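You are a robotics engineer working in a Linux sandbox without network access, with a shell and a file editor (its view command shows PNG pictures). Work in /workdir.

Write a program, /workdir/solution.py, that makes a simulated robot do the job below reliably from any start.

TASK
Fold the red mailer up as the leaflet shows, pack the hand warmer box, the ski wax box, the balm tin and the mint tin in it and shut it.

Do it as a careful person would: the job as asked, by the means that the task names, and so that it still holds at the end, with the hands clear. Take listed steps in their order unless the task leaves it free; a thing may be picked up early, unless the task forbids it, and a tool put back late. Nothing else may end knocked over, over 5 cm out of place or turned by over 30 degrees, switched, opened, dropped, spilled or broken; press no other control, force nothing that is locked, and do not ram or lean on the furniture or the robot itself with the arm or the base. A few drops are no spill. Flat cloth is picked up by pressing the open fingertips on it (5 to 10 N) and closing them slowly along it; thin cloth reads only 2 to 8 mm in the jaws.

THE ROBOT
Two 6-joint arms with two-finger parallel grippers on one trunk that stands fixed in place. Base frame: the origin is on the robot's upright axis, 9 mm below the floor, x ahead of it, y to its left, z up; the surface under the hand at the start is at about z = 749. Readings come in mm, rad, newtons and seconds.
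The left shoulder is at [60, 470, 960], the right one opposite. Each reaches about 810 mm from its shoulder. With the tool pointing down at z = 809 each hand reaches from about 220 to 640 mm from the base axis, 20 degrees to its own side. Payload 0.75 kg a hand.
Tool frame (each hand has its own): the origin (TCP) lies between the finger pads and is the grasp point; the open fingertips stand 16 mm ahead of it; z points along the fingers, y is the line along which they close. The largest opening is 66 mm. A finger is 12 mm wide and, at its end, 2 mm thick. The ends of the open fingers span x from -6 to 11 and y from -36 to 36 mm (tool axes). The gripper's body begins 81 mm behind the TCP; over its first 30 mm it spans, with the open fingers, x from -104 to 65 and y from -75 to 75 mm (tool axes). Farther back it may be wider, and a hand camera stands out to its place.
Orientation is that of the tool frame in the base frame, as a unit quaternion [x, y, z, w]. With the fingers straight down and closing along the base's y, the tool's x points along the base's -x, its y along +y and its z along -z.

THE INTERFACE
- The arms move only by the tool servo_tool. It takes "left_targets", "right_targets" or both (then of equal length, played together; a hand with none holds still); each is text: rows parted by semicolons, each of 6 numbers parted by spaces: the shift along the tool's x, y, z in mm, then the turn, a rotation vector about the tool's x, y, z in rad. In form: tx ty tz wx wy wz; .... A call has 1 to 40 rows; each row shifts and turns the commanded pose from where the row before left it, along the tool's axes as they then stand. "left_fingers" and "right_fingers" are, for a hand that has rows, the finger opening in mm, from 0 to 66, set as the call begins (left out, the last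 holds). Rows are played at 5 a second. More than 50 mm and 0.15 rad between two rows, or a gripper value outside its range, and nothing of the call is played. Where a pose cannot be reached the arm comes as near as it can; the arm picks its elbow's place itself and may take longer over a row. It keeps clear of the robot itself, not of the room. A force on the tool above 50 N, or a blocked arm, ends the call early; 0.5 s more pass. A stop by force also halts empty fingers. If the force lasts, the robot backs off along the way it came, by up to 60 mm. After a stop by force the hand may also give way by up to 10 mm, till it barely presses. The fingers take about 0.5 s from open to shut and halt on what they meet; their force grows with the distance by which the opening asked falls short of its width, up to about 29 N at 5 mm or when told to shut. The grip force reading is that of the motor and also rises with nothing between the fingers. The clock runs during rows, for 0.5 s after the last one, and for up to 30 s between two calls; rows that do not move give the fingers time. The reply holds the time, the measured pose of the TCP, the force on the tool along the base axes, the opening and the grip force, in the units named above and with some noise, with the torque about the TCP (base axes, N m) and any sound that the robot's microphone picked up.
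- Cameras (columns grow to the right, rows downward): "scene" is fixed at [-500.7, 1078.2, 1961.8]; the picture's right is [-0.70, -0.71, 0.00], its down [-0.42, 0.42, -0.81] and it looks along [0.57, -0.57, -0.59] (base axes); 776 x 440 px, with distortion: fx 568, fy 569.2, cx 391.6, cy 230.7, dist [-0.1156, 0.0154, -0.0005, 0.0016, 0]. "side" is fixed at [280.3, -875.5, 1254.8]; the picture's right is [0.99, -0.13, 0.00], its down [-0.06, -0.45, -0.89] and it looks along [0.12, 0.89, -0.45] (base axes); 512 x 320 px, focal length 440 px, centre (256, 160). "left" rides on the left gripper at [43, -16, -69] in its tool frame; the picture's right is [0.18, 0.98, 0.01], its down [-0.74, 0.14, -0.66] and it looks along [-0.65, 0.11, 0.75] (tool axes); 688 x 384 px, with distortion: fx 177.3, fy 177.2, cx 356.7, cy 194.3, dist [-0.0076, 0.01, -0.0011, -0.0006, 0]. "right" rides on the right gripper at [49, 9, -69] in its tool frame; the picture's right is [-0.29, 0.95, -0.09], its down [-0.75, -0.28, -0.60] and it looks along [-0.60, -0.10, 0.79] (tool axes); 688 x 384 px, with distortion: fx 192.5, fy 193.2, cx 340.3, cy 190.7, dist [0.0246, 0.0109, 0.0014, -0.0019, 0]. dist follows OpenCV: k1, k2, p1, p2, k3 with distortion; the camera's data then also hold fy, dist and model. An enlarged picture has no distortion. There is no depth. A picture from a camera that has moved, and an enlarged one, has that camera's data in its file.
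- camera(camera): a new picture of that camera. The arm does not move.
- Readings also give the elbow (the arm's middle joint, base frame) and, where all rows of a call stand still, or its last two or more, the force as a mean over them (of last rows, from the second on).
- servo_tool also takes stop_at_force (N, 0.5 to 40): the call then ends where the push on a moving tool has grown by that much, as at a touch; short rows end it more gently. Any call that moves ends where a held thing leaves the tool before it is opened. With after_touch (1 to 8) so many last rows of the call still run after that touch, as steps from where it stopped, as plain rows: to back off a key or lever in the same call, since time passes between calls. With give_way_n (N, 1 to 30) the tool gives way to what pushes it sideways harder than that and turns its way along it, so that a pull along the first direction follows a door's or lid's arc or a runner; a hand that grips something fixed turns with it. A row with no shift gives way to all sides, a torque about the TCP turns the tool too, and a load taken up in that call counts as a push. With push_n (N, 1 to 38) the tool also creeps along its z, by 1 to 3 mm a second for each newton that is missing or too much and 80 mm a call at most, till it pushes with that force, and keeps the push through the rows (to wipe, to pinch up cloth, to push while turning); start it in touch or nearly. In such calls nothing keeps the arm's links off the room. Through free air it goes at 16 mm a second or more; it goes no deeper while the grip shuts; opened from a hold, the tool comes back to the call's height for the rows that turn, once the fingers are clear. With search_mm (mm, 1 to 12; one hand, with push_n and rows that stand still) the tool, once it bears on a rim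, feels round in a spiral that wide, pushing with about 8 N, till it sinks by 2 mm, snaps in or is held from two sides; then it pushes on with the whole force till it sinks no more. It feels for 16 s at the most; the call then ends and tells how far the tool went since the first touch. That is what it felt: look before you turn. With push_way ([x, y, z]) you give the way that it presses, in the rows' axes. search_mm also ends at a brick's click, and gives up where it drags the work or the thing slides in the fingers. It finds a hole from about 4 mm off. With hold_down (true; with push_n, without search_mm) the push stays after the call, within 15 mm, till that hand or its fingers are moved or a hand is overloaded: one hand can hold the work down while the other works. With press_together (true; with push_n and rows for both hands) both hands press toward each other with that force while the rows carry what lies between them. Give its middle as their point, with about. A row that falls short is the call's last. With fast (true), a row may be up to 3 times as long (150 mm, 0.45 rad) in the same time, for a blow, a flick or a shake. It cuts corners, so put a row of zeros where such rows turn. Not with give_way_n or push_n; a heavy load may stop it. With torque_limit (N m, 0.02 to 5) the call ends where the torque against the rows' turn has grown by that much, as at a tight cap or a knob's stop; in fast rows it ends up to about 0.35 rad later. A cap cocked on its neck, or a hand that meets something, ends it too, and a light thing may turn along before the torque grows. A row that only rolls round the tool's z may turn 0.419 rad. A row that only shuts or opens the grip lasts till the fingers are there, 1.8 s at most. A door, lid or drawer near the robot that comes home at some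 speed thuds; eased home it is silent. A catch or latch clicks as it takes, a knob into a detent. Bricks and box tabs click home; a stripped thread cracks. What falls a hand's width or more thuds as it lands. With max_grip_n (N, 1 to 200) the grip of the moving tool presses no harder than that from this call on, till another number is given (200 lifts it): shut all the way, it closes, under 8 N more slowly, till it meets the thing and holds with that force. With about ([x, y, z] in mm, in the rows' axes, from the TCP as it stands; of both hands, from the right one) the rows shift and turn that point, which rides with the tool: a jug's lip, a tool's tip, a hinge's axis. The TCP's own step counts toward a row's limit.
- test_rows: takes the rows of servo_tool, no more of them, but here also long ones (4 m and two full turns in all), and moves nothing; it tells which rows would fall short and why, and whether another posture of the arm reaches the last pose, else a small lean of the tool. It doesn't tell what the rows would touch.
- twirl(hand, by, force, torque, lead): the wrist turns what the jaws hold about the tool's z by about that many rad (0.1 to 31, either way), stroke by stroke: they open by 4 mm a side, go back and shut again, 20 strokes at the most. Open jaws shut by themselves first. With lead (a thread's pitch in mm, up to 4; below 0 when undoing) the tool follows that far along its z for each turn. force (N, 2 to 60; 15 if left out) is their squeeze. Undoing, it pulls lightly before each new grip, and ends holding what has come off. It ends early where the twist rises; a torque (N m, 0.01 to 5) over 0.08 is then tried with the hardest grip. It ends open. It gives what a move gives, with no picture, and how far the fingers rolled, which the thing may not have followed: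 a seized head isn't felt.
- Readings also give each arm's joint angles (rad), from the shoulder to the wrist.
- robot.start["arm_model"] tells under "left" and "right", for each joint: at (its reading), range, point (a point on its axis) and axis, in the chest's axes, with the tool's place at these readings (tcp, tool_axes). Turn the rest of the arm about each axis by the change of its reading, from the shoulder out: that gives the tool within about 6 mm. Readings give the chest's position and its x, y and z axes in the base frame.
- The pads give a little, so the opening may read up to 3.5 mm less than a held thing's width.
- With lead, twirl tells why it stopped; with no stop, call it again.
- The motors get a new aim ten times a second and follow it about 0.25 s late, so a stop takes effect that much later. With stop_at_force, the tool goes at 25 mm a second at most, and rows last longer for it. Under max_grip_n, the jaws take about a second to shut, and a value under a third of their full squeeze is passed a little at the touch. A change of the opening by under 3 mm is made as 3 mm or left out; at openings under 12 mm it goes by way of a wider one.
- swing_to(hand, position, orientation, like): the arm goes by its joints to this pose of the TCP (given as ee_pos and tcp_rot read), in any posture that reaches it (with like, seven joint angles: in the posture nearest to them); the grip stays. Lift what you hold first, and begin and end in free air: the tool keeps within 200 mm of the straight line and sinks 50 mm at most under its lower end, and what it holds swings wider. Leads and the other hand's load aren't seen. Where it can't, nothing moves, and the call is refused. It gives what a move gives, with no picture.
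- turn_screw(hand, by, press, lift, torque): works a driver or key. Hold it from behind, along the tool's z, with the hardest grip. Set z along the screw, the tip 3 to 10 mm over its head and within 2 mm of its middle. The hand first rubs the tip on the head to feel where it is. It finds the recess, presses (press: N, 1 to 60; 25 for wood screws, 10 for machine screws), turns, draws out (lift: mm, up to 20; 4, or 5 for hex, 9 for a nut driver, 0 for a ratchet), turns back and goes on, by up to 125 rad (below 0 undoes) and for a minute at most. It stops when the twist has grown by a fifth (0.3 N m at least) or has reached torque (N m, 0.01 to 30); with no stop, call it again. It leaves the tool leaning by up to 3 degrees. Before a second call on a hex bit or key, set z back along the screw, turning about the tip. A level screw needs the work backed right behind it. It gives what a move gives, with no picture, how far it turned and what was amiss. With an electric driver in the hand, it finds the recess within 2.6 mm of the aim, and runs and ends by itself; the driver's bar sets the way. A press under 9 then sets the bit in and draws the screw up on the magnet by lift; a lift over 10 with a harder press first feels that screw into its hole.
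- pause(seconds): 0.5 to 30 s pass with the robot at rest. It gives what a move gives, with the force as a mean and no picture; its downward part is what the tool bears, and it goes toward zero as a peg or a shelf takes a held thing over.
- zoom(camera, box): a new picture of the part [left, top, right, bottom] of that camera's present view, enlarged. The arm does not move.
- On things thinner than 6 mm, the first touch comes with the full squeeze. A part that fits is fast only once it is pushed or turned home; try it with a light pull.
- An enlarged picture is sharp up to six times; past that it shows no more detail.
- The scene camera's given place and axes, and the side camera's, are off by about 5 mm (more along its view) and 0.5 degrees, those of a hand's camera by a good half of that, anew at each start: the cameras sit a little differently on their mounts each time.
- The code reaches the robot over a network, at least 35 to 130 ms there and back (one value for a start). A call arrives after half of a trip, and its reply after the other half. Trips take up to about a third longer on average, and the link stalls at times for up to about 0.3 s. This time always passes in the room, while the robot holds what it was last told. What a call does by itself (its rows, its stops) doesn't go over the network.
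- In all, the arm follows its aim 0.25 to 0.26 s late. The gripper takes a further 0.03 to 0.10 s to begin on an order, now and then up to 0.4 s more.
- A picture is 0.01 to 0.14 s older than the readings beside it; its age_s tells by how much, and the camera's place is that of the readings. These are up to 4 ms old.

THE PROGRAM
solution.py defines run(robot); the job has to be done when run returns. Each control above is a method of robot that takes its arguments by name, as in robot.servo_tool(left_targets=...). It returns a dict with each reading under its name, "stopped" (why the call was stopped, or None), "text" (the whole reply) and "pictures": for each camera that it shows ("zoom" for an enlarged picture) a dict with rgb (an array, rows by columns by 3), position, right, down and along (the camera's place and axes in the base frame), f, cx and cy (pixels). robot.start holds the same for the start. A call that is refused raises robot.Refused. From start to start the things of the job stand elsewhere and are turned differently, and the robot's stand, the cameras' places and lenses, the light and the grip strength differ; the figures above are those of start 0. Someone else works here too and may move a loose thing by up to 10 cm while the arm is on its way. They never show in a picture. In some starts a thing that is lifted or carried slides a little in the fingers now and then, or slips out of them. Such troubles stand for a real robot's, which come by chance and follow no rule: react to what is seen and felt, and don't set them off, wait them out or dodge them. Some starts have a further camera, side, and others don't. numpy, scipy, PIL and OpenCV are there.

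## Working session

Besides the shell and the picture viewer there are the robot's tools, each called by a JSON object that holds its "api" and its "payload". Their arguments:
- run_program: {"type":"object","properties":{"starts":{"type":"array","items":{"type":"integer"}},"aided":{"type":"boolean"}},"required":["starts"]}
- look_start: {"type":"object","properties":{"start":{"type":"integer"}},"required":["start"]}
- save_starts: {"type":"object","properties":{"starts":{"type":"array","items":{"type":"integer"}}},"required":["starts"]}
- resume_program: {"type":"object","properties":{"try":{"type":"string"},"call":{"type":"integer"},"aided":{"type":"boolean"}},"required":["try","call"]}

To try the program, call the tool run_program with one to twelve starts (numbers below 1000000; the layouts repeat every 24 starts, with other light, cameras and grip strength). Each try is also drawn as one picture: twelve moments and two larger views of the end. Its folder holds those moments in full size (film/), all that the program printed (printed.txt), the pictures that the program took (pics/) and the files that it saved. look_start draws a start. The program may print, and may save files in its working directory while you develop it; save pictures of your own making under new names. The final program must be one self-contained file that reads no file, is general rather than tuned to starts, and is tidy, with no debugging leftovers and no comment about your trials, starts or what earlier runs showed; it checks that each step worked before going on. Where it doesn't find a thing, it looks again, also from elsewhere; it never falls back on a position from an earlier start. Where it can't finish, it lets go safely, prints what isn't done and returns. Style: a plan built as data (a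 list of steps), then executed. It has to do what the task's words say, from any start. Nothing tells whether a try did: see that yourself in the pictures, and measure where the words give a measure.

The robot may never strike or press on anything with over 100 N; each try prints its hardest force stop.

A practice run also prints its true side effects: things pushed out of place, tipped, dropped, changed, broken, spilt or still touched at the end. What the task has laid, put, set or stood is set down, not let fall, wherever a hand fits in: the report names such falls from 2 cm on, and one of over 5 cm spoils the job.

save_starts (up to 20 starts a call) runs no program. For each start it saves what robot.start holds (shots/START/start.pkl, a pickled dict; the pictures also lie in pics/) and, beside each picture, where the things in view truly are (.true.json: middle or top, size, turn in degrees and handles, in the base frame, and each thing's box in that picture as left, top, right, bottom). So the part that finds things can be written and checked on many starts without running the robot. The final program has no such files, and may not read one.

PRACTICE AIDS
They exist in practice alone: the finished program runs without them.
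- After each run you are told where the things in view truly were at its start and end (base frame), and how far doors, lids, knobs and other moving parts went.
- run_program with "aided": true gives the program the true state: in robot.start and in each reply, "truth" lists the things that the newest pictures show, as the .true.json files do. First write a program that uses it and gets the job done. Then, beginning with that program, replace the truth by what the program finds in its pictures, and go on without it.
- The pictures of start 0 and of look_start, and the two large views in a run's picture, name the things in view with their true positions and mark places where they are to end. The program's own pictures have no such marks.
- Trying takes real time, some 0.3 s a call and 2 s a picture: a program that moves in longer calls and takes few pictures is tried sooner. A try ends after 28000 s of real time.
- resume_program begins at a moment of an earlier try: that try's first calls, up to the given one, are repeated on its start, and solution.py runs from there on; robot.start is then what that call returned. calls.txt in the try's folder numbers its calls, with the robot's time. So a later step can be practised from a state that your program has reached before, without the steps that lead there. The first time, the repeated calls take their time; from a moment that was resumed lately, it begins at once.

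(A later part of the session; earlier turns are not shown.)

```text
truly, at the end (base frame, mm): red mailer middle [455.0, -55.0, 746.0], turned -111.0 degrees; hand warmer box middle [469.0, -33.0, 755.0], turned 159.0 degrees; red mailer inside top [459.0, -56.0, 747.0], turned -111.0 degrees; ski wax box middle [454.0, -90.0, 756.0], turned 159.0 degrees; balm tin middle [470.0, -31.0, 772.0], turned -80.0 degrees; mint tin middle [445.0, -90.0, 773.0], turned -21.0 degrees; red mailer right wall top middle [423.0, -139.0, 804.0], turned to 93.6 degrees (shut 90.0, open 0.0); red mailer right outer wall middle [422.0, -142.0, 775.0], turned to 89.5 degrees (shut 90.0, open 0.0); leaflet middle [655.0, 332.0, 877.0], turned -72.0 degrees; red mailer right back ear middle [449.0, -149.0, 773.0], turned to 89.5 degrees (shut 90.0, open 0.0); red mailer right front ear middle [395.0, -129.0, 774.0], turned to 89.4 degrees (shut 90.0, open 0.0); red mailer right inner wall middle [424.0, -136.0, 775.0], turned to 85.7 degrees (shut 90.0, open 0.0); red mailer right lid wing middle [427.0, -132.0, 780.0], turned to 88.9 degrees (shut 90.0, open 0.0); red mailer lid middle [455.0, -55.0, 801.0], turned to 91.3 degrees (shut 90.0, open 0.0)
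truly, parts that move: red mailer left wall top turns from 90 (shut) to 0 (open) degrees: -0 at the start, -0.2 to 101.4 on the way, 94.9 at the end; red mailer left outer wall turns from 90 (shut) to 0 (open) degrees: -0 at the start, -2.7 to 90.4 on the way, 89.5 at the end; red mailer left inner wall turns from 90 (shut) to 0 (open) degrees: -0 at the start, -0 to 109.2 on the way, 84.4 at the end; red mailer left back ear turns from 90 (shut) to 0 (open) degrees: 0 at the start, -1.4 to 130.2 on the way, 89.5 at the end; red mailer left front ear turns from 90 (shut) to 0 (open) degrees: -0 at the start, -26.6 to 146.1 on the way, 89.4 at the end; red mailer left lid wing turns from 90 (shut) to 0 (open) degrees: 0 at the start, 0 to 111 on the way, 88.9 at the end; red mailer back wall turns from 90 (shut) to 0 (open) degrees: -0 at the start, -0.1 to 135.9 on the way, 91.3 at the end; red mailer right front ear turns from 90 (shut) to 0 (open) degrees: -0 at the start, -25.3 to 160.2 on the way, 89.4 at the end
While trying to pack the hand warmer box: a move was cut short: stopped in row 11 (right hand): the held thing left the tool.
The mailer is folded, packed and shut.

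start 150: the program ran to its end; ended at 1654 s after 921 calls; force stops 0; side effects: none; picture: runs/106_start150/film.png
truly, at the start (base frame, mm): red mailer middle [402.0, 118.0, 742.0], turned -84.0 degrees; hand warmer box middle [440.0, 470.0, 750.0], turned -103.0 degrees; red mailer inside top [406.0, 118.0, 744.0], turned -84.0 degrees; ski wax box middle [520.0, -150.0, 750.0], turned 126.0 degrees; balm tin middle [271.0, 324.0, 751.0], turned 32.0 degrees; mint tin middle [338.0, -217.0, 750.0], turned -149.0 degrees; red mailer right front ear middle [336.0, -3.0, 742.0], turned to -0.0 degrees (shut 90.0, open 0.0); red mailer right wall top middle [419.0, -36.0, 742.0], turned to -0.0 degrees (shut 90.0, open 0.0); red mailer right inner wall middle [423.0, -67.0, 742.0], turned to -0.0 degrees (shut 90.0, open 0.0); red mailer right outer wall middle [415.0, -4.0, 742.0], turned to -0.0 degrees (shut 90.0, open 0.0); red mailer front wall middle [322.0, 109.0, 742.0], turned to 0.0 degrees (shut 90.0, open 0.0); red mailer right back ear middle [493.0, 15.0, 742.0], turned to 0.0 degrees (shut 90.0, open 0.0); red mailer left inner wall middle [381.0, 303.0, 742.0], turned to -0.0 degrees (shut 90.0, open 0.0); red mailer left wall top middle [384.0, 272.0, 742.0], turned to -0.0 degrees (shut 90.0, open 0.0); red mailer back wall middle [482.0, 127.0, 742.0], turned to -0.0 degrees (shut 90.0, open 0.0); red mailer left outer wall middle [388.0, 240.0, 742.0], turned to -0.0 degrees (shut 90.0, open 0.0)
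truly, at the end (base frame, mm): red mailer middle [448.0, -71.0, 742.0], turned -113.0 degrees; hand warmer box middle [461.0, -49.0, 753.0], turned 158.0 degrees; red mailer inside top [452.0, -72.0, 744.0], turned -113.0 degrees; ski wax box middle [444.0, -108.0, 753.0], turned -23.0 degrees; balm tin middle [465.0, -49.0, 772.0], turned 16.0 degrees; mint tin middle [443.0, -105.0, 770.0], turned -22.0 degrees; red mailer right wall top middle [414.0, -154.0, 800.0], turned to 92.2 degrees (shut 90.0, open 0.0); red mailer right outer wall middle [412.0, -157.0, 772.0], turned to 89.5 degrees (shut 90.0, open 0.0); red mailer right back ear middle [440.0, -165.0, 770.0], turned to 89.5 degrees (shut 90.0, open 0.0); red mailer right inner wall middle [415.0, -150.0, 772.0], turned to 87.1 degrees (shut 90.0, open 0.0); red mailer right lid wing middle [417.0, -147.0, 777.0], turned to 88.9 degrees (shut 90.0, open 0.0); red mailer right front ear middle [386.0, -142.0, 770.0], turned to 89.4 degrees (shut 90.0, open 0.0); leaflet middle [653.0, 523.0, 874.0], turned -89.0 degrees; red mailer lid middle [448.0, -71.0, 798.0], turned to 91.3 degrees (shut 90.0, open 0.0); red mailer back wall middle [495.0, -90.0, 772.0], turned to 91.3 degrees (shut 90.0, open 0.0); red mailer tuck flap middle [403.0, -52.0, 770.0], turned to 88.2 degrees (shut 90.0, open 0.0)
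truly, parts that move: red mailer right front ear turns from 90 (shut) to 0 (open) degrees: -0 at the start, -18.7 to 146.5 on the way, 89.4 at the end; red mailer right wall top turns from 90 (shut) to 0 (open) degrees: -0 at the start, -0 to 99.2 on the way, 92.2 at the end; red mailer right inner wall turns from 90 (shut) to 0 (open) degrees: -0 at the start, -0 to 110.2 on the way, 87.1 at the end; red mailer right outer wall turns from 90 (shut) to 0 (open) degrees: -0 at the start, -0 to 90.4 on the way, 89.5 at the end; red mailer front wall turns from 90 (shut) to 0 (open) degrees: 0 at the start, -0.4 to 144.7 on the way, 89.1 at the end; red mailer right back ear turns from 90 (shut) to 0 (open) degrees: 0 at the start, -0.8 to 132.8 on the way, 89.5 at the end; red mailer left inner wall turns from 90 (shut) to 0 (open) degrees: -0 at the start, -0 to 101.3 on the way, 85.8 at the end; red mailer left wall top turns from 90 (shut) to 0 (open) degrees: -0 at the start, -0.1 to 99.2 on the way, 93.5 at the end
While trying to clear the middle of the table: the balm tin has been moved.
The mailer is folded, packed and shut.

start 151: the program ran to its end; ended at 1561 s after 897 calls; force stops 0; side effects: none; picture: runs/106_start151/film.png
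truly, at the start (base frame, mm): red mailer middle [319.0, 85.0, 749.0], turned -114.0 degrees; hand warmer box middle [288.0, -291.0, 756.0], turned -52.0 degrees; red mailer inside top [322.0, 83.0, 751.0], turned -114.0 degrees; ski wax box middle [380.0, 382.0, 757.0], turned 139.0 degrees; balm tin middle [539.0, -160.0, 756.0], turned -42.0 degrees; mint tin middle [587.0, 201.0, 756.0], turned 124.0 degrees; red mailer left outer wall middle [369.0, 197.0, 749.0], turned to -0.0 degrees (shut 90.0, open 0.0); red mailer left wall top middle [383.0, 226.0, 749.0], turned to -0.0 degrees (shut 90.0, open 0.0); red mailer left inner wall middle [396.0, 255.0, 749.0], turned to -0.0 degrees (shut 90.0, open 0.0); red mailer left back ear middle [437.0, 155.0, 749.0], turned to 0.0 degrees (shut 90.0, open 0.0); red mailer left front ear middle [293.0, 220.0, 749.0], turned to -0.0 degrees (shut 90.0, open 0.0); red mailer back wall middle [392.0, 52.0, 749.0], turned to -0.0 degrees (shut 90.0, open 0.0); red mailer front wall middle [246.0, 118.0, 749.0], turned to 0.0 degrees (shut 90.0, open 0.0); red mailer left lid wing middle [507.0, 113.0, 749.0], turned to 0.0 degrees (shut 90.0, open 0.0); red mailer right wall top middle [255.0, -56.0, 749.0], turned to -0.0 degrees (shut 90.0, open 0.0); red mailer right inner wall middle [242.0, -85.0, 749.0], turned to -0.0 degrees (shut 90.0, open 0.0)
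truly, at the end (base frame, mm): red mailer middle [456.0, -55.0, 749.0], turned -112.0 degrees; hand warmer box middle [477.0, -26.0, 759.0], turned -22.0 degrees; red mailer inside top [459.0, -57.0, 751.0], turned -112.0 degrees; ski wax box middle [449.0, -85.0, 760.0], turned -23.0 degrees; balm tin middle [469.0, -30.0, 775.0], turned 61.0 degrees; mint tin middle [451.0, -77.0, 776.0], turned 156.0 degrees; red mailer right wall top middle [423.0, -139.0, 807.0], turned to 93.2 degrees (shut 90.0, open 0.0); red mailer right outer wall middle [421.0, -142.0, 779.0], turned to 89.5 degrees (shut 90.0, open 0.0); red mailer right back ear middle [449.0, -150.0, 776.0], turned to 89.5 degrees (shut 90.0, open 0.0); red mailer right inner wall middle [424.0, -136.0, 779.0], turned to 86.1 degrees (shut 90.0, open 0.0); red mailer right lid wing middle [426.0, -132.0, 784.0], turned to 88.9 degrees (shut 90.0, open 0.0); red mailer lid middle [456.0, -56.0, 805.0], turned to 91.3 degrees (shut 90.0, open 0.0); red mailer back wall middle [503.0, -74.0, 778.0], turned to 91.3 degrees (shut 90.0, open 0.0); red mailer front wall middle [407.0, -36.0, 778.0], turned to 89.1 degrees (shut 90.0, open 0.0); red mailer tuck flap middle [410.0, -38.0, 777.0], turned to 88.2 degrees (shut 90.0, open 0.0)
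truly, parts that move: red mailer left outer wall turns from 90 (shut) to 0 (open) degrees: -0 at the start, -1.9 to 90.4 on the way, 89.5 at the end; red mailer left wall top turns from 90 (shut) to 0 (open) degrees: -0 at the start, -0 to 99.5 on the way, 92.1 at the end; red mailer left inner wall turns from 90 (shut) to 0 (open) degrees: -0 at the start, -0 to 110.1 on the way, 87.2 at the end; red mailer left back ear turns from 90 (shut) to 0 (open) degrees: 0 at the start, -1.4 to 133.3 on the way, 89.5 at the end; red mailer left front ear turns from 90 (shut) to 0 (open) degrees: -0 at the start, -23.9 to 146.5 on the way, 89.4 at the end; red mailer back wall turns from 90 (shut) to 0 (open) degrees: -0 at the start, -0 to 135.9 on the way, 91.3 at the end; red mailer front wall turns from 90 (shut) to 0 (open) degrees: 0 at the start, -0.1 to 146.2 on the way, 89.1 at the end; red mailer left lid wing turns from 90 (shut) to 0 (open) degrees: 0 at the start, -0.3 to 111.2 on the way, 88.9 at the end
The mailer is folded, packed and shut.

start 152: the program ran to its end; ended at 1865 s after 1014 calls; force stops 0; side effects: none; picture: runs/106_start152/film.png
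truly, at the start (base frame, mm): red mailer middle [418.0, 45.0, 733.0], turned 154.0 degrees; hand warmer box middle [248.0, 269.0, 741.0], turned -88.0 degrees; red mailer inside top [416.0, 42.0, 735.0], turned 154.0 degrees; ski wax box middle [503.0, -327.0, 741.0], turned 179.0 degrees; balm tin middle [425.0, 207.0, 741.0], turned -140.0 degrees; mint tin middle [333.0, -374.0, 740.0], turned -142.0 degrees; red mailer left lid wing middle [439.0, -144.0, 733.0], turned to 0.0 degrees (shut 90.0, open 0.0); red mailer tuck flap middle [314.0, -165.0, 733.0], turned to -0.0 degrees (shut 90.0, open 0.0); red mailer lid middle [347.0, -98.0, 733.0], turned to -0.0 degrees (shut 90.0, open 0.0); red mailer left back ear middle [484.0, -76.0, 733.0], turned to 0.0 degrees (shut 90.0, open 0.0); red mailer back wall middle [382.0, -27.0, 733.0], turned to -0.0 degrees (shut 90.0, open 0.0); red mailer right outer wall middle [308.0, 100.0, 733.0], turned to -0.0 degrees (shut 90.0, open 0.0); red mailer right wall top middle [279.0, 114.0, 733.0], turned to -0.0 degrees (shut 90.0, open 0.0); red mailer right front ear middle [352.0, 166.0, 733.0], turned to -0.0 degrees (shut 90.0, open 0.0); red mailer right lid wing middle [255.0, -52.0, 733.0], turned to 0.0 degrees (shut 90.0, open 0.0); red mailer right inner wall middle [251.0, 128.0, 733.0], turned to -0.0 degrees (shut 90.0, open 0.0)
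truly, at the end (base frame, mm): red mailer middle [465.0, -62.0, 733.0], turned -109.0 degrees; hand warmer box middle [479.0, -33.0, 744.0], turned -19.0 degrees; red mailer inside top [469.0, -63.0, 735.0], turned -109.0 degrees; ski wax box middle [463.0, -97.0, 744.0], turned -19.0 degrees; balm tin middle [483.0, -37.0, 762.0], turned -46.0 degrees; mint tin middle [462.0, -96.0, 762.0], turned -18.0 degrees; leaflet middle [614.0, 323.0, 864.0], turned -67.0 degrees; red mailer right wall top middle [436.0, -147.0, 791.0], turned to 90.9 degrees (shut 90.0, open 0.0); red mailer right outer wall middle [435.0, -150.0, 762.0], turned to 89.5 degrees (shut 90.0, open 0.0); red mailer right front ear middle [409.0, -138.0, 761.0], turned to 89.4 degrees (shut 90.0, open 0.0); red mailer right inner wall middle [438.0, -144.0, 763.0], turned to 88.4 degrees (shut 90.0, open 0.0); red mailer right lid wing middle [440.0, -140.0, 768.0], turned to 88.9 degrees (shut 90.0, open 0.0); red mailer right back ear middle [463.0, -156.0, 760.0], turned to 89.4 degrees (shut 90.0, open 0.0); red mailer lid middle [466.0, -62.0, 789.0], turned to 91.3 degrees (shut 90.0, open 0.0); red mailer front wall middle [416.0, -45.0, 762.0], turned to 89.1 degrees (shut 90.0, open 0.0); red mailer tuck flap middle [419.0, -46.0, 761.0], turned to 88.2 degrees (shut 90.0, open 0.0)
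truly, parts that move: red mailer left lid wing turns from 90 (shut) to 0 (open) degrees: 0 at the start, 0 to 111.3 on the way, 88.9 at the end; red mailer tuck flap turns from 90 (shut) to 0 (open) degrees: -0 at the start, -0 to 120.7 on the way, 88.2 at the end; red mailer lid turns from 90 (shut) to 0 (open) degrees: -0 at the start, -1.2 to 91.4 on the way, 91.3 at the end; red mailer left back ear turns from 90 (shut) to 0 (open) degrees: 0 at the start, -1.4 to 132.8 on the way, 89.5 at the end; red mailer back wall turns from 90 (shut) to 0 (open) degrees: -0 at the start, -0.1 to 136.5 on the way, 91.3 at the end; red mailer right outer wall turns from 90 (shut) to 0 (open) degrees: -0 at the start, -1.2 to 90.4 on the way, 89.5 at the end; red mailer right wall top turns from 90 (shut) to 0 (open) degrees: -0 at the start, -0.1 to 99.6 on the way, 90.9 at the end; red mailer right front ear turns from 90 (shut) to 0 (open) degrees: -0 at the start, -25.1 to 145.3 on the way, 89.4 at the end
The mailer is folded, packed and shut.

start 153: the program ran to its end; ended at 1803 s after 1048 calls; force stops 0; side effects: none; picture: runs/106_start153/film.png
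truly, at the start (base frame, mm): red mailer middle [499.0, -24.0, 733.0], turned 81.0 degrees; hand warmer box middle [447.0, -326.0, 740.0], turned 77.0 degrees; red mailer inside top [495.0, -23.0, 735.0], turned 81.0 degrees; ski wax box middle [258.0, 153.0, 740.0], turned 45.0 degrees; balm tin middle [313.0, -269.0, 741.0], turned -78.0 degrees; mint tin middle [420.0, 214.0, 740.0], turned 170.0 degrees; red mailer left back ear middle [403.0, -122.0, 733.0], turned to 0.0 degrees (shut 90.0, open 0.0); red mailer left inner wall middle [469.0, -208.0, 733.0], turned to -0.0 degrees (shut 90.0, open 0.0); red mailer right lid wing middle [357.0, 103.0, 733.0], turned to 0.0 degrees (shut 90.0, open 0.0); red mailer right back ear middle [438.0, 100.0, 733.0], turned to 0.0 degrees (shut 90.0, open 0.0); red mailer left wall top middle [474.0, -177.0, 733.0], turned to -0.0 degrees (shut 90.0, open 0.0); red mailer left lid wing middle [325.0, -100.0, 733.0], turned to 0.0 degrees (shut 90.0, open 0.0); red mailer left outer wall middle [479.0, -145.0, 733.0], turned to -0.0 degrees (shut 90.0, open 0.0); red mailer right wall top middle [523.0, 129.0, 733.0], turned to -0.0 degrees (shut 90.0, open 0.0); red mailer right outer wall middle [518.0, 97.0, 733.0], turned to -0.0 degrees (shut 90.0, open 0.0); red mailer right inner wall middle [528.0, 160.0, 733.0], turned to -0.0 degrees (shut 90.0, open 0.0)
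truly, at the end (base frame, mm): red mailer middle [451.0, -59.0, 733.0], turned -112.0 degrees; hand warmer box middle [467.0, -36.0, 743.0], turned 159.0 degrees; red mailer inside top [455.0, -60.0, 735.0], turned -112.0 degrees; ski wax box middle [447.0, -92.0, 743.0], turned 158.0 degrees; balm tin middle [467.0, -37.0, 761.0], turned -31.0 degrees; mint tin middle [444.0, -89.0, 760.0], turned 158.0 degrees; red mailer right wall top middle [418.0, -143.0, 791.0], turned to 91.5 degrees (shut 90.0, open 0.0); red mailer right outer wall middle [417.0, -146.0, 762.0], turned to 89.5 degrees (shut 90.0, open 0.0); red mailer right back ear middle [444.0, -153.0, 760.0], turned to 89.4 degrees (shut 90.0, open 0.0); red mailer right inner wall middle [419.0, -139.0, 763.0], turned to 87.8 degrees (shut 90.0, open 0.0); red mailer right lid wing middle [422.0, -136.0, 768.0], turned to 88.9 degrees (shut 90.0, open 0.0); red mailer right front ear middle [391.0, -132.0, 761.0], turned to 89.4 degrees (shut 90.0, open 0.0); leaflet middle [713.0, 360.0, 864.0], turned -69.0 degrees; red mailer lid middle [451.0, -59.0, 789.0], turned to 91.3 degrees (shut 90.0, open 0.0); red mailer back wall middle [498.0, -77.0, 762.0], turned to 91.3 degrees (shut 90.0, open 0.0); red mailer tuck flap middle [406.0, -41.0, 761.0], turned to 88.2 degrees (shut 90.0, open 0.0)
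truly, parts that move: red mailer left back ear turns from 90 (shut) to 0 (open) degrees: 0 at the start, -1.3 to 132 on the way, 89.5 at the end; red mailer left inner wall turns from 90 (shut) to 0 (open) degrees: -0 at the start, -0 to 110.4 on the way, 86.7 at the end; red mailer right lid wing turns from 90 (shut) to 0 (open) degrees: 0 at the start, 0 to 110.9 on the way, 88.9 at the end; red mailer right back ear turns from 90 (shut) to 0 (open) degrees: 0 at the start, -0.5 to 133.9 on the way, 89.4 at the end; red mailer left wall top turns from 90 (shut) to 0 (open) degrees: -0 at the start, -0 to 99.7 on the way, 92.8 at the end; red mailer left lid wing turns from 90 (shut) to 0 (open) degrees: 0 at the start, 0 to 110.6 on the way, 88.7 at the end; red mailer left outer wall turns from 90 (shut) to 0 (open) degrees: -0 at the start, -0 to 90.4 on the way, 89.5 at the end; red mailer right wall top turns from 90 (shut) to 0 (open) degrees: -0 at the start, -0.1 to 98.5 on the way, 91.5 at the end
The mailer is folded, packed and shut.

start 154: the program ran to its end; ended at 1713 s after 945 calls; force stops 0; side effects: none; picture: runs/106_start154/film.png
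truly, at the start (base frame, mm): red mailer middle [364.0, -8.0, 745.0], turned -80.0 degrees; hand warmer box middle [419.0, 312.0, 752.0], turned -8.0 degrees; red mailer inside top [368.0, -7.0, 746.0], turned -80.0 degrees; ski wax box middle [263.0, -281.0, 752.0], turned -171.0 degrees; balm tin middle [536.0, -197.0, 752.0], turned 129.0 degrees; mint tin middle [465.0, 210.0, 752.0], turned 79.0 degrees; red mailer left outer wall middle [341.0, 113.0, 745.0], turned to -0.0 degrees (shut 90.0, open 0.0); red mailer left wall top middle [336.0, 145.0, 745.0], turned to -0.0 degrees (shut 90.0, open 0.0); red mailer left inner wall middle [330.0, 175.0, 745.0], turned to -0.0 degrees (shut 90.0, open 0.0); red mailer right front ear middle [306.0, -133.0, 745.0], turned to -0.0 degrees (shut 90.0, open 0.0); red mailer left front ear middle [265.0, 88.0, 745.0], turned to -0.0 degrees (shut 90.0, open 0.0); red mailer left back ear middle [421.0, 117.0, 745.0], turned to 0.0 degrees (shut 90.0, open 0.0); red mailer right outer wall middle [386.0, -128.0, 745.0], turned to -0.0 degrees (shut 90.0, open 0.0); red mailer right wall top middle [392.0, -160.0, 745.0], turned to -0.0 degrees (shut 90.0, open 0.0); red mailer right inner wall middle [397.0, -191.0, 745.0], turned to -0.0 degrees (shut 90.0, open 0.0); red mailer front wall middle [285.0, -22.0, 745.0], turned to 0.0 degrees (shut 90.0, open 0.0)
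truly, at the end (base frame, mm): red mailer middle [433.0, -50.0, 745.0], turned -112.0 degrees; hand warmer box middle [448.0, -25.0, 755.0], turned -21.0 degrees; red mailer inside top [437.0, -52.0, 746.0], turned -112.0 degrees; ski wax box middle [428.0, -86.0, 755.0], turned 158.0 degrees; balm tin middle [447.0, -27.0, 773.0], turned -27.0 degrees; mint tin middle [420.0, -86.0, 773.0], turned 158.0 degrees; red mailer right wall top middle [400.0, -134.0, 802.0], turned to 93.7 degrees (shut 90.0, open 0.0); red mailer right outer wall middle [399.0, -137.0, 774.0], turned to 89.5 degrees (shut 90.0, open 0.0); red mailer right back ear middle [426.0, -144.0, 772.0], turned to 89.5 degrees (shut 90.0, open 0.0); red mailer right inner wall middle [401.0, -130.0, 774.0], turned to 85.6 degrees (shut 90.0, open 0.0); red mailer right lid wing middle [404.0, -127.0, 779.0], turned to 88.9 degrees (shut 90.0, open 0.0); red mailer right front ear middle [373.0, -123.0, 773.0], turned to 89.4 degrees (shut 90.0, open 0.0); red mailer lid middle [434.0, -50.0, 800.0], turned to 91.4 degrees (shut 90.0, open 0.0); red mailer back wall middle [480.0, -69.0, 774.0], turned to 91.2 degrees (shut 90.0, open 0.0); red mailer tuck flap middle [388.0, -32.0, 773.0], turned to 88.1 degrees (shut 90.0, open 0.0); red mailer front wall middle [385.0, -31.0, 773.0], turned to 89.2 degrees (shut 90.0, open 0.0)
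truly, parts that move: red mailer left outer wall turns from 90 (shut) to 0 (open) degrees: -0 at the start, -0 to 90.4 on the way, 89.6 at the end; red mailer left wall top turns from 90 (shut) to 0 (open) degrees: -0 at the start, -0 to 104.2 on the way, 94.8 at the end; red mailer left inner wall turns from 90 (shut) to 0 (open) degrees: -0 at the start, -0.3 to 109.6 on the way, 84.7 at the end; red mailer right front ear turns from 90 (shut) to 0 (open) degrees: -0 at the start, -23.4 to 151.6 on the way, 89.4 at the end; red mailer left front ear turns from 90 (shut) to 0 (open) degrees: -0 at the start, -21.7 to 146.5 on the way, 89.4 at the end; red mailer left back ear turns from 90 (shut) to 0 (open) degrees: 0 at the start, -1.3 to 131.1 on the way, 89.5 at the end; red mailer right outer wall turns from 90 (shut) to 0 (open) degrees: -0 at the start, -0.3 to 90.4 on the way, 89.5 at the end; red mailer right wall top turns from 90 (shut) to 0 (open) degrees: -0 at the start, -0 to 99.5 on the way, 93.7 at the end
While trying to clear the middle of the table: the ski wax box has been moved.
The mailer is folded, packed and shut.

start 155: the program ran to its end; ended at 1576 s after 908 calls; force stops 0; side effects: none; picture: runs/106_start155/film.png
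truly, at the start (base frame, mm): red mailer middle [335.0, 147.0, 751.0], turned -79.0 degrees; hand warmer box middle [342.0, 409.0, 758.0], turned 14.0 degrees; red mailer inside top [339.0, 148.0, 753.0], turned -79.0 degrees; ski wax box middle [263.0, 518.0, 758.0], turned 47.0 degrees; balm tin middle [492.0, -212.0, 759.0], turned 122.0 degrees; mint tin middle [482.0, -98.0, 758.0], turned 121.0 degrees; red mailer right inner wall middle [371.0, -36.0, 751.0], turned to -0.0 degrees (shut 90.0, open 0.0); red mailer right wall top middle [365.0, -5.0, 751.0], turned to -0.0 degrees (shut 90.0, open 0.0); red mailer right outer wall middle [359.0, 27.0, 751.0], turned to -0.0 degrees (shut 90.0, open 0.0); red mailer right front ear middle [279.0, 21.0, 751.0], turned to -0.0 degrees (shut 90.0, open 0.0); red mailer right back ear middle [434.0, 52.0, 751.0], turned to 0.0 degrees (shut 90.0, open 0.0); red mailer front wall middle [256.0, 131.0, 751.0], turned to 0.0 degrees (shut 90.0, open 0.0); red mailer right lid wing middle [512.0, 77.0, 751.0], turned to 0.0 degrees (shut 90.0, open 0.0); red mailer back wall middle [414.0, 163.0, 751.0], turned to -0.0 degrees (shut 90.0, open 0.0); red mailer lid middle [491.0, 178.0, 751.0], turned to -0.0 degrees (shut 90.0, open 0.0); red mailer left inner wall middle [298.0, 330.0, 751.0], turned to -0.0 degrees (shut 90.0, open 0.0)
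truly, at the end (base frame, mm): red mailer middle [463.0, -54.0, 751.0], turned -110.0 degrees; hand warmer box middle [476.0, -31.0, 761.0], turned -20.0 degrees; red mailer inside top [467.0, -56.0, 753.0], turned -110.0 degrees; ski wax box middle [457.0, -89.0, 761.0], turned 160.0 degrees; balm tin middle [479.0, -30.0, 779.0], turned 162.0 degrees; mint tin middle [459.0, -84.0, 778.0], turned 161.0 degrees; red mailer right wall top middle [432.0, -139.0, 809.0], turned to 93.0 degrees (shut 90.0, open 0.0); red mailer right outer wall middle [431.0, -142.0, 780.0], turned to 89.5 degrees (shut 90.0, open 0.0); red mailer right front ear middle [404.0, -129.0, 779.0], turned to 89.4 degrees (shut 90.0, open 0.0); red mailer right back ear middle [459.0, -149.0, 778.0], turned to 89.5 degrees (shut 90.0, open 0.0); red mailer right inner wall middle [433.0, -135.0, 781.0], turned to 86.2 degrees (shut 90.0, open 0.0); red mailer right lid wing middle [436.0, -132.0, 786.0], turned to 88.9 degrees (shut 90.0, open 0.0); leaflet middle [693.0, 529.0, 882.0], turned -100.0 degrees; red mailer lid middle [463.0, -54.0, 807.0], turned to 91.4 degrees (shut 90.0, open 0.0); red mailer front wall middle [414.0, -36.0, 780.0], turned to 89.1 degrees (shut 90.0, open 0.0); red mailer tuck flap middle [417.0, -37.0, 779.0], turned to 88.2 degrees (shut 90.0, open 0.0)
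truly, parts that move: red mailer right inner wall turns from 90 (shut) to 0 (open) degrees: -0 at the start, -0.1 to 105.2 on the way, 86.2 at the end; red mailer right wall top turns from 90 (shut) to 0 (open) degrees: -0 at the start, -0.1 to 101.9 on the way, 93 at the end; red mailer right outer wall turns from 90 (shut) to 0 (open) degrees: -0 at the start, -0.2 to 90.4 on the way, 89.5 at the end; red mailer right front ear turns from 90 (shut) to 0 (open) degrees: -0 at the start, -18.6 to 146.6 on the way, 89.4 at the end; red mailer right back ear turns from 90 (shut) to 0 (open) degrees: 0 at the start, -4.9 to 130.8 on the way, 89.5 at the end; red mailer front wall turns from 90 (shut) to 0 (open) degrees: 0 at the start, -0.2 to 144.2 on the way, 89.1 at the end; red mailer right lid wing turns from 90 (shut) to 0 (open) degrees: 0 at the start, 0 to 110.9 on the way, 88.9 at the end; red mailer back wall turns from 90 (shut) to 0 (open) degrees: -0 at the start, -0.1 to 136.1 on the way, 91.3 at the end
The mailer is folded, packed and shut.
```

View /workdir/runs/106_start148/film.png

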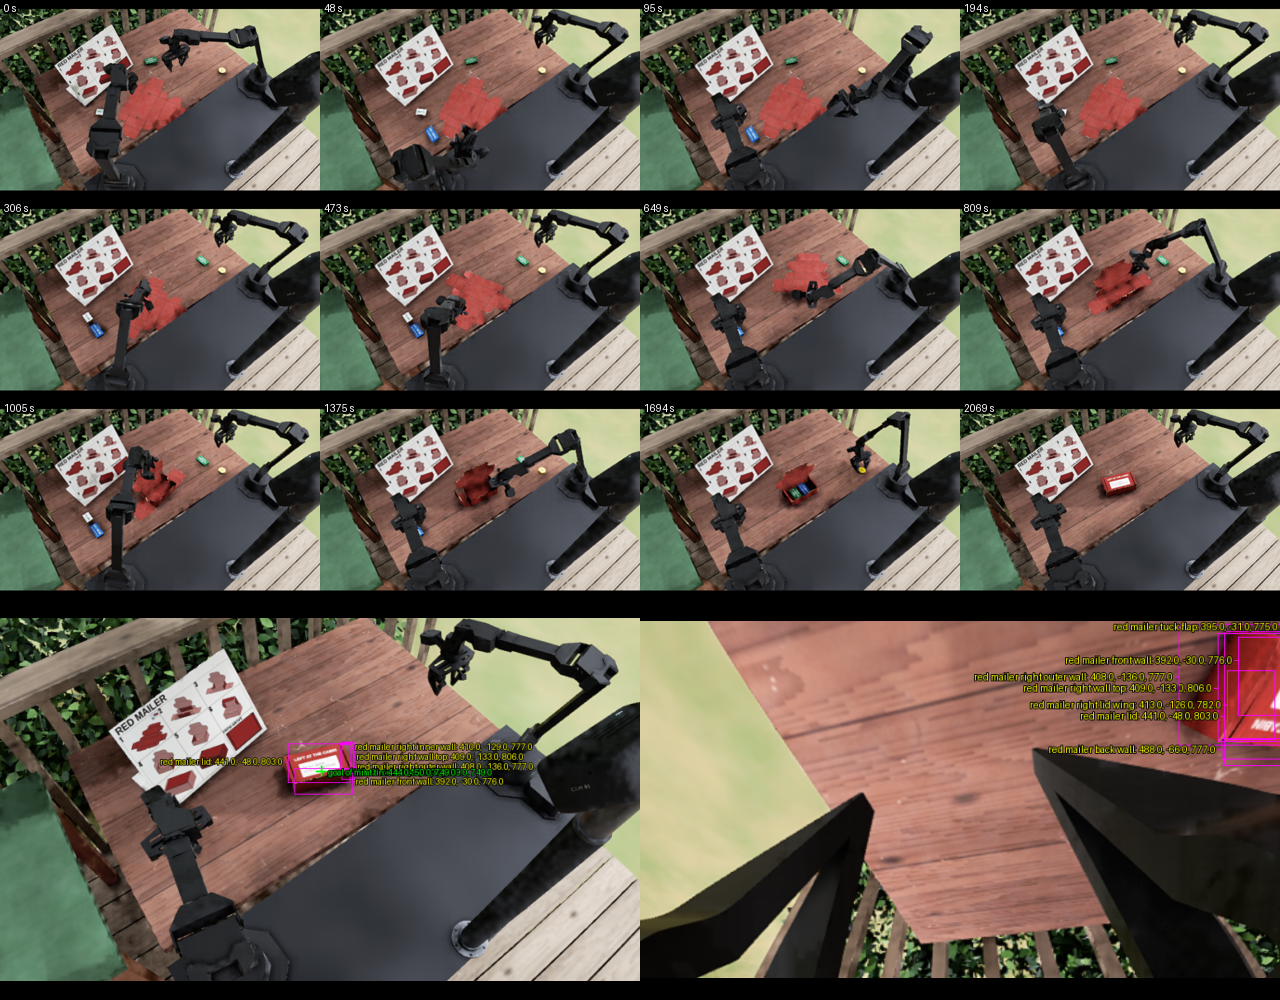

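```bash
cd /workdir; ls runs/106_start148; cat runs/106_start148/printed.txt; sed -n 1,420p solution.py
```

```text
calls.txt
film
film.png
pics
printed.txt
solution.py
While trying to pack the hand warmer box: a move was cut short: stopped in row 7 (right hand): the held thing left the tool.
While trying to pack the balm tin: the balm tin has not got to its place.
The mailer is folded, packed and shut.
"""Folds the red mailer, packs four things in it and shuts it.

The plan at the end of this file is a list of steps, each with a move and a check. The hands' cameras are fitted to a
model of the mailer; that gives the arms' errors first, and after each move the mailer's place and its creases' angles.
A move is made only where both arms have room for it; elsewhere the mailer is first slid to a better place.
"""
import collections
import contextlib
import copy
import functools
import itertools
import math
import re

import cv2
import numpy as np
from scipy.spatial import ConvexHull, cKDTree
from scipy.spatial.distance import cdist
from scipy.spatial.transform import Rotation

HANDS = ("left", "right")
SIDE = {"left": 1.0, "right": -1.0}
OTHER = {"left": "right", "right": "left"}
EX, EY, EZ = np.eye(3)
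NOTHING = np.zeros((0, 3))


# ---------------------------------------------------------------- poses

def vec(*a):
    return np.array(a, float)


def unit(v):
    v = np.asarray(v, float)
    return v / np.linalg.norm(v)


def rot(w):
    """Rotation matrix of a rotation vector."""
    return cv2.Rodrigues(np.asarray(w, float))[0]


def rotvec(R):
    return Rotation.from_matrix(R).as_rotvec()


def turn(axis, degrees):
    return rot(unit(axis) * math.radians(degrees))


def pose(R=None, p=(0, 0, 0)):
    T = np.eye(4)
    if R is not None:
        T[:3, :3] = R
    T[:3, 3] = p
    return T


def inv(T):
    return pose(T[:3, :3].T, -T[:3, :3].T @ T[:3, 3])


def apply(T, p):
    return np.asarray(p, float) @ T[:3, :3].T + T[:3, 3]


def blend(A, B, s):
    return pose(A[:3, :3] @ rot(s * rotvec(A[:3, :3].T @ B[:3, :3])), A[:3, 3] + s * (B[:3, 3] - A[:3, 3]))


def heading(T):
    return math.degrees(math.atan2(T[1, 0], T[0, 0]))


def wrap(a):
    return (a + math.pi) % (2 * math.pi) - math.pi


# ---------------------------------------------------------------- arm kinematics
# Joint angles here are those of the right arm; the left arm reads three of them with the other sign.

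UPPER_ARM, FOREARM, WRIST_TO_TCP = (59.55, 300.0), 300.0, 199.8
JOINT_LOW = vec(-3.05, -1.81, 0.035, -3.05, -1.83, -3.05)
JOINT_HIGH = vec(3.05, 1.22, 3.10, 3.05, 2.19, 3.05)


def shoulder(hand):
    return vec(60, 470 * SIDE[hand], 960)


def read_joints(hand, reply):
    q = np.array(reply[hand + "_joint angles"], float)[[0, 1, 3, 4, 5, 6]]
    s = -SIDE[hand]
    return q * vec(s, 1, 1, s, 1, s)


def links(hand, q):
    """The frames of the six joints and, last, of the tool."""
    offsets = ((0, 0, 0), (0, 0, 0), (UPPER_ARM[0], 0, UPPER_ARM[1]), (0, 0, 200), (0, 0, FOREARM - 200), (0, 0, 0))
    T, out = pose(p=shoulder(hand)), []
    for axis, angle, offset in zip((EZ, EY, EY, EZ, EY, EZ), q, offsets):
        T = T @ pose(rot(axis * angle), offset)
        out.append(T)
    return out + [T @ pose(p=(0, 0, WRIST_TO_TCP))]


def forward(hand, q):
    return links(hand, q)[-1]


def flipped(q):
    """The other posture of the wrist for the same pose."""
    return q * vec(1, 1, 1, 1, -1, 1) + vec(0, 0, 0, math.pi, 0, math.pi)


def joints_for(hand, T, near=None):
    """Joint angles for a tool pose (elbow up; wrist bent down, or as near) and the reach to spare in mm."""
    w = T[:3, 3] - WRIST_TO_TCP * T[:3, 2] - shoulder(hand)
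    a, b, d = math.hypot(*UPPER_ARM), FOREARM, np.linalg.norm(w)
    spare, d = a + b - d, min(max(d, 30.0), a + b - 1e-3)
    slope = math.atan2(math.hypot(w[0], w[1]), w[2])
    upper = slope - math.acos((a * a + d * d - b * b) / (2 * a * d))
    fore = slope + math.acos((b * b + d * d - a * a) / (2 * b * d))
    q0, q1 = math.atan2(w[1], w[0]), upper - math.atan2(*UPPER_ARM)
    M = (rot(EZ * q0) @ rot(EY * fore)).T @ T[:3, :3]
    q = vec(q0, q1, fore - q1, math.atan2(M[1, 2], M[0, 2]), math.acos(np.clip(M[2, 2], -1, 1)),
            math.atan2(M[2, 1], -M[2, 0]))
    if near is not None:
        q = min((near + wrap(a - near) for a in (q, flipped(q))), key=lambda a: np.abs(a - near).sum())
    return q, spare


# ---------------------------------------------------------------- the mailer and the hands as shapes
# Mailer frame: origin on the table under the middle of the floor panel, x along the floor, y toward the lid.

CARD, WALL = 2.8, 9.6                # thickness of the card and of a finished side wall


def mailer_panels():
    """name -> (parent, point on the crease, crease axis, outline on the flat blank). The floor has no crease of its
    own; its axis is the one about which the mailer tips over backward."""
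    def both(half):
        return half + [(-x, y) for x, y in reversed(half)]

    ear = [(90, 54.3), (132.5, 54.3), (136.5, 58.5), (136.5, 91), (112, 105), (90, 106.5)]
    wing = [(82, 111.5), (90, 112.5), (98, 116.5), (106, 122), (116, 132), (125, 145), (130.7, 153), (130.7, 185),
            (82, 201.5)]
    panels = {
        "floor": (None, (0, 51.5), -EX, both([(93.3, -51.5), (93.3, 51.5)])),
        "front": ("floor", (0, -51.5), -EX, both([(90, -108.7), (90, -51.5)])),
        "back": ("floor", (0, 51.5), EX, both([(90, 51.5), (90, 109.4)])),
        "lid": ("back", (0, 109.4), EX, both([(82, 109.4), (82, 208.5)])),
        "tuck": ("lid", (0, 208.5), EX, both([(77.3, 208.5), (77.3, 237), (75.5, 246), (70.5, 253), (63, 258),
                                              (54.5, 259.7)])),
    }
    for tag, s in (("+", 1), ("-", -1)):
        for name, parent, x, outline in (
                ("outer", "floor", 93.3, [(93.3, -52.6), (151.3, -52.6), (151.3, 52.6), (93.3, 52.6)]),
                ("top", "outer" + tag, 151.3, [(151.3, -48.5), (158.1, -48.3), (158.1, 48.3), (151.3, 48.5)]),
                ("inner", "top" + tag, 158.1, [(158.1, -48.3), (213.2, -45.6), (213.2, 45.6), (158.1, 48.3)]),
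                ("front ear", "front", 90, [(x, -y) for x, y in reversed(ear)]),
                ("back ear", "back", 90, ear),
                ("wing", "lid", 82, wing)):
            panels[name + tag] = (parent, (s * x, 0), -s * EY, [(s * u, v) for u, v in outline[::s]])
    return {name: (parent, vec(*at, CARD / 2), axis, np.array(outline, float))
            for name, (parent, at, axis, outline) in panels.items()}


PANELS = mailer_panels()
CREASES = [name for name in PANELS if name != "floor"]


def panel_poses(folds):
    """For crease angles in degrees: what carries each panel from the flat blank to its place."""
    poses = {}
    for name, (parent, at, axis, _) in PANELS.items():
        R = rot(axis * math.radians(folds.get(name, 0.0)))
        poses[name] = (poses[parent] if parent else np.eye(4)) @ pose(R, at - R @ at)
    return poses


def inside_by(outline, points):
    """How far 2-D points lie inside a convex anticlockwise outline (below 0: outside)."""
    along = np.roll(outline, -1, 0) - outline
    inward = np.c_[-along[:, 1], along[:, 0]] / np.linalg.norm(along, axis=1)[:, None]
    return (points @ inward.T - (outline * inward).sum(1)).min(-1)


TIP = vec(2.5, 0, 15.5)


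def block(xs, ys, zs):
    return np.stack(np.meshgrid(xs, ys, zs, indexing="ij"), -1).reshape(-1, 3).astype(float)


def finger_hull(s):
    sections = ((0, -5.6, 5.6, 0, 1.8), (44, -21.5, 16, 4.4, 24.5), (60, -27.5, 22, 6, 27.5), (70, -31, 26, 7, 27.7),
                (91, -22.5, 17.5, 7.3, 27.7))
    return np.array([TIP + (x, s * y, -up) for up, x0, x1, y0, y1 in sections for x in (x0, x1) for y in (y0, y1)])


# The convex pieces of a shut gripper in the tool frame, each with the way that it moves as the jaws open.
HAND = [(ConvexHull(corners), way) for corners, way in (
    (finger_hull(1), 0.5), (finger_hull(-1), -0.5),
    (np.vstack([block((-19, 19), (-75, 75), (-75.5,)), block((-24, 24), (-75, 75), (-102,))]), 0),
    (block((-37, 19), (-22, 22), (-90, -175)), 0), (block((-30, 30), (-30, 30), (-175, -225)), 0),
    (np.vstack([block((19,), (-25, 25), (-84, -102)), block((48, 78), (-34, 34), (-70, -98))]), 0),
    (np.array([(x, y, z) for x, z in ((-116, -122), (-104, -100), (-37, -122), (-37, -138), (-75, -141))
               for y in (-23, 23)], float), 0))]


def hand_hulls(opening):
    return [hull.points + EY * way * opening for hull, way in HAND]


HAND_CORNERS = np.vstack(hand_hulls(66))


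def hand_gap(T, opening, points):
    """How far each point lies outside a gripper at pose T."""
    points = apply(inv(T), points)
    return np.min([((points - EY * way * opening) @ hull.equations[:, :3].T + hull.equations[:, 3]).max(1)
                   for hull, way in HAND], 0)


def spread(outline, step):
    """Points along the rim of a panel and, more thinly, over its face."""
    rim = [a + (b - a) * s for a, b in zip(outline, np.roll(outline, -1, 0))
           for s in np.arange(0, 1, 1 / math.ceil(np.linalg.norm(b - a) / step))]
    low, high = outline.min(0), outline.max(0)
    face = np.mgrid[low[0]:high[0]:2 * step, low[1]:high[1]:2 * step].reshape(2, -1).T
    points = np.vstack([rim, face[inside_by(outline, face) > 2]])
    return np.c_[points, np.full(len(points), CARD / 2)]


CARD_POINTS = {name: spread(panel[3], 5.0) for name, panel in PANELS.items()}
HAND_EDGES = [np.vstack([np.linspace(a, b, 2 + int(np.linalg.norm(a - b) / 25))
                         for a, b in hull.points[hull.simplices[:, :2]]] + [hull.points]) for hull, _ in HAND]


def hand_points(opening):
    return np.vstack([points + EY * way * opening for points, (_, way) in zip(HAND_EDGES, HAND)])


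def card(folds, *without):
    """Points all over the mailer when it is folded so, but for some panels. An upright lid gives way, so a slight
    bend of its flaps hardly counts."""
    eased = {flap: folds[flap] / 3 for flap in ("tuck", "wing+", "wing-") if folds[flap] < 35 < folds["back"]}
    poses = panel_poses({**folds, **eased})
    return np.vstack([NOTHING] + [apply(poses[name], CARD_POINTS[name]) for name in PANELS if name not in without])


# ---------------------------------------------------------------- ways to put the fingers on the card
# All in the mailer's frame. A side is 1 (its panels end in "+") or -1.

TAG = {1: "+", -1: "-"}
WORKER = {1: "right", -1: "left"}    # the hand on each side when the front wall faces the robot


def tool_at(tip, back, across):
    """The tool pose with its fingertips' middle at tip, its wrist toward back and its y near across."""
    z = -unit(back)
    x = unit(np.cross(across, z))
    R = np.c_[x, np.cross(z, x), z]
    return pose(R, np.asarray(tip, float) - R @ TIP)


def tip_of(T):
    return apply(T, TIP)


def backed(T, by):
    return T @ pose(p=(0, 0, -by))


def raised(T, by):
    return pose(p=(0, 0, by)) @ T


def off_table(T, opening, gap):
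    """A pose raised as far as it takes to leave a gap under the fingers, which would dig into the table."""
    return raised(T, max(0, gap - apply(T, np.vstack(hand_hulls(opening)[:2]))[:, 2].min()))


def outside_point(folds, panel, at, off=0.0):
    return apply(panel_poses(folds)[panel], (*at, -off))


def stages(folds, key):
    """Crease angles from these on to those of a key, in small steps."""
    n = max(1, math.ceil(max(abs(angle - folds[crease]) for crease, angle in key.items()) / 9))
    return [{**folds, **{c: folds[c] + (angle - folds[c]) * (i + 1) / n for c, angle in key.items()}} for i in range(n)]


def pinch_pose(folds, panel, at, toward, thick=CARD):
    """Fingers on both faces of a panel at a point of the flat blank, the wrist toward an angle in its plane."""
    return panel_poses(folds)[panel] @ tool_at((*at, thick / 2), turn(EZ, toward) @ EX, EZ)


def crank_pose(flap, at, lean, angle, opening, height=0.0):
    """One fingertip on the card at a point behind a flap's crease, the other toward its edge and raised by an angle.
    The hand leans along the crease, and so stands on the fingertips' corners."""
    axis = PANELS[flap][2]
    inward, R = np.cross(axis, EZ), turn(axis, angle)
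    pivot = vec(*at, CARD + height + 2 * max(0.0, math.sin(math.radians(angle))))
    R = R @ turn(inward, lean)
    return tool_at(pivot + R @ (5.6 * np.sign(lean) * axis - inward * opening / 2), R @ EZ, R @ inward)


def scoop_pose(side, x, z, slope):
    """Fingers above and below a side strip, the wrist outward and up by slope, and leaning away from the lid."""
    R = turn(-side * EY, slope)
    return tool_at((side * x, -24, z), R @ EX * side - 0.35 * EY, R @ EZ)


def straddle(side, outer, top, inner):
    """One fingertip behind the inner wall and one behind the outer wall of a side strip: the pose and the opening."""
    folds = {"outer" + TAG[side]: outer, "top" + TAG[side]: top, "inner" + TAG[side]: inner}
    touch = outside_point(folds, "inner" + TAG[side], (side * 188, -8))
    R = turn(side * EY, min(56, 180 - outer - (top + inner) / 2))
    across, normal = R @ EX * side, panel_poses(folds)["outer" + TAG[side]][:3, 2]
    opening = (outside_point(folds, "outer" + TAG[side], (side * 120, 0)) - touch) @ normal / (across @ normal + 1e-9)
    opening = opening if 0 < opening < 55 and outer >= 80 else 55
    skew = np.interp(outer + top + inner, (200, 260), (0, 0.45))
    return tool_at(touch + across * opening / 2, R @ EZ - skew * EY, across), opening


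def wall_grip(side, height=42.0, opening=9.0, lean=0.0):
    """Fingers down both faces of a rolled side wall, the outer one on it."""
    R = turn(side * EY, lean)
    return tool_at(vec(side * 94.7, -5, height) - R @ EX * side * opening / 2, R @ EZ - 0.47 * EY, R @ EX * side)


# ---------------------------------------------------------------- moving the arms

class Trouble(Exception):
    """A step did not work."""


class NoWay(Trouble):
    """An arm cannot get somewhere; it has not moved."""


class Slipped(Trouble):
    """A move was stopped because what the fingers touched has left them."""


JOINT_AXES = (2, 1, 1, 2, 1, 2)
STIFFNESS = vec(55, 240, 280, 80, 120, 15) * 1e3     # of the joints, N mm / rad
MASSES = ((1, (10, 0, 200), 0.8), (2, (0, 0, 105), 0.32), (3, (0, 0, 51), 0.41), (4, (0, 0, 46), 0.115),
          (5, (-10, 0, 115), 0.6))


class Arm:
    """One arm: its readings, its command, and the errors between its readings and its true pose."""

    def __init__(self, hand, reply):
        self.hand = hand
        self.zero = np.zeros(6)      # true joint angles less the read ones
        self.shift = np.zeros(3)     # true place of the shoulder less the nominal one
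        self.way = np.zeros(6)       # the way that each joint moved last
        self.read(reply)
        self.rest_here()

    def read(self, reply):
        self.q = read_joints(self.hand, reply)
        self.width = reply[self.hand + "_gripper_width"]

    def rest_here(self):
        self.aim, self.passed, self.order = self.q.copy(), self.q.copy(), self.q.copy()
        self.command = forward(self.hand, self.q)

    def true_pose(self, q=None):
        return pose(p=self.shift) @ forward(self.hand, (self.q if q is None else q) + self.zero)

    def lag(self):
        """How far the fingertips are from their aim."""
        return tip_of(self.true_pose()) - tip_of(self.true_pose(self.aim))

    def readings_for(self, T, near):
        q, spare = joints_for(self.hand, pose(p=-self.shift) @ T, near + self.zero)
        return q - self.zero, spare

    def trail(self, q):
        """Reading less command: weight pulls each joint down, and friction leaves it behind."""
        frames = links(self.hand, q)
        load = np.zeros(6)
        for k, middle, mass in MASSES:
            p = apply(frames[k], middle)
            load[:k + 1] += [T[:3, a] @ np.cross(p - T[:3, 3], -EZ * mass * 9.81e-3)
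                             for T, a in zip(frames[:k + 1], JOINT_AXES)]
        sag = vec(0, 0.3, 0, 0, 0, 0) + vec(0, 0.145, 0.12, 0.7, 0.4, 0) * load
        lag = vec(0.13, 0.62 + 0.075 * abs(load[1]), 0.35, 0.17, 0.2, 0.17)
        return np.radians(sag - self.way * lag)

    def give(self, q, push):
        """How far each joint gives when the fingertips push with this force."""
        frames = links(self.hand, q + self.zero)
        tip = apply(frames[-1], TIP)
        return np.array([T[:3, a] @ np.cross(tip - T[:3, 3], push) for T, a in zip(frames, JOINT_AXES)]) / STIFFNESS

    def lead(self, aim):
        """The joint command that brings the readings to aim."""
        moving = np.abs(aim - self.passed) > 0.0012
        self.way[moving] = np.sign(aim - self.passed)[moving]
        self.passed[moving] = aim[moving]
        self.order[moving] = (aim - self.trail(aim))[moving]
        self.aim = aim
        return self.order

    def rows(self, aims, push):
        rows = []
        for aim in aims:
            step = inv(self.command) @ forward(self.hand, self.lead(aim) + self.give(aim, push))
            row = np.r_[step[:3, 3], rotvec(step[:3, :3])]
            row = np.round(row / max(1, np.linalg.norm(row[:3]) / 49.5, np.linalg.norm(row[3:]) / 0.149), 5)
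            self.command = self.command @ pose(rot(row[3:]), row[:3])
            rows.append(" ".join("%.5f" % x for x in row))
        return ";".join(rows)
```

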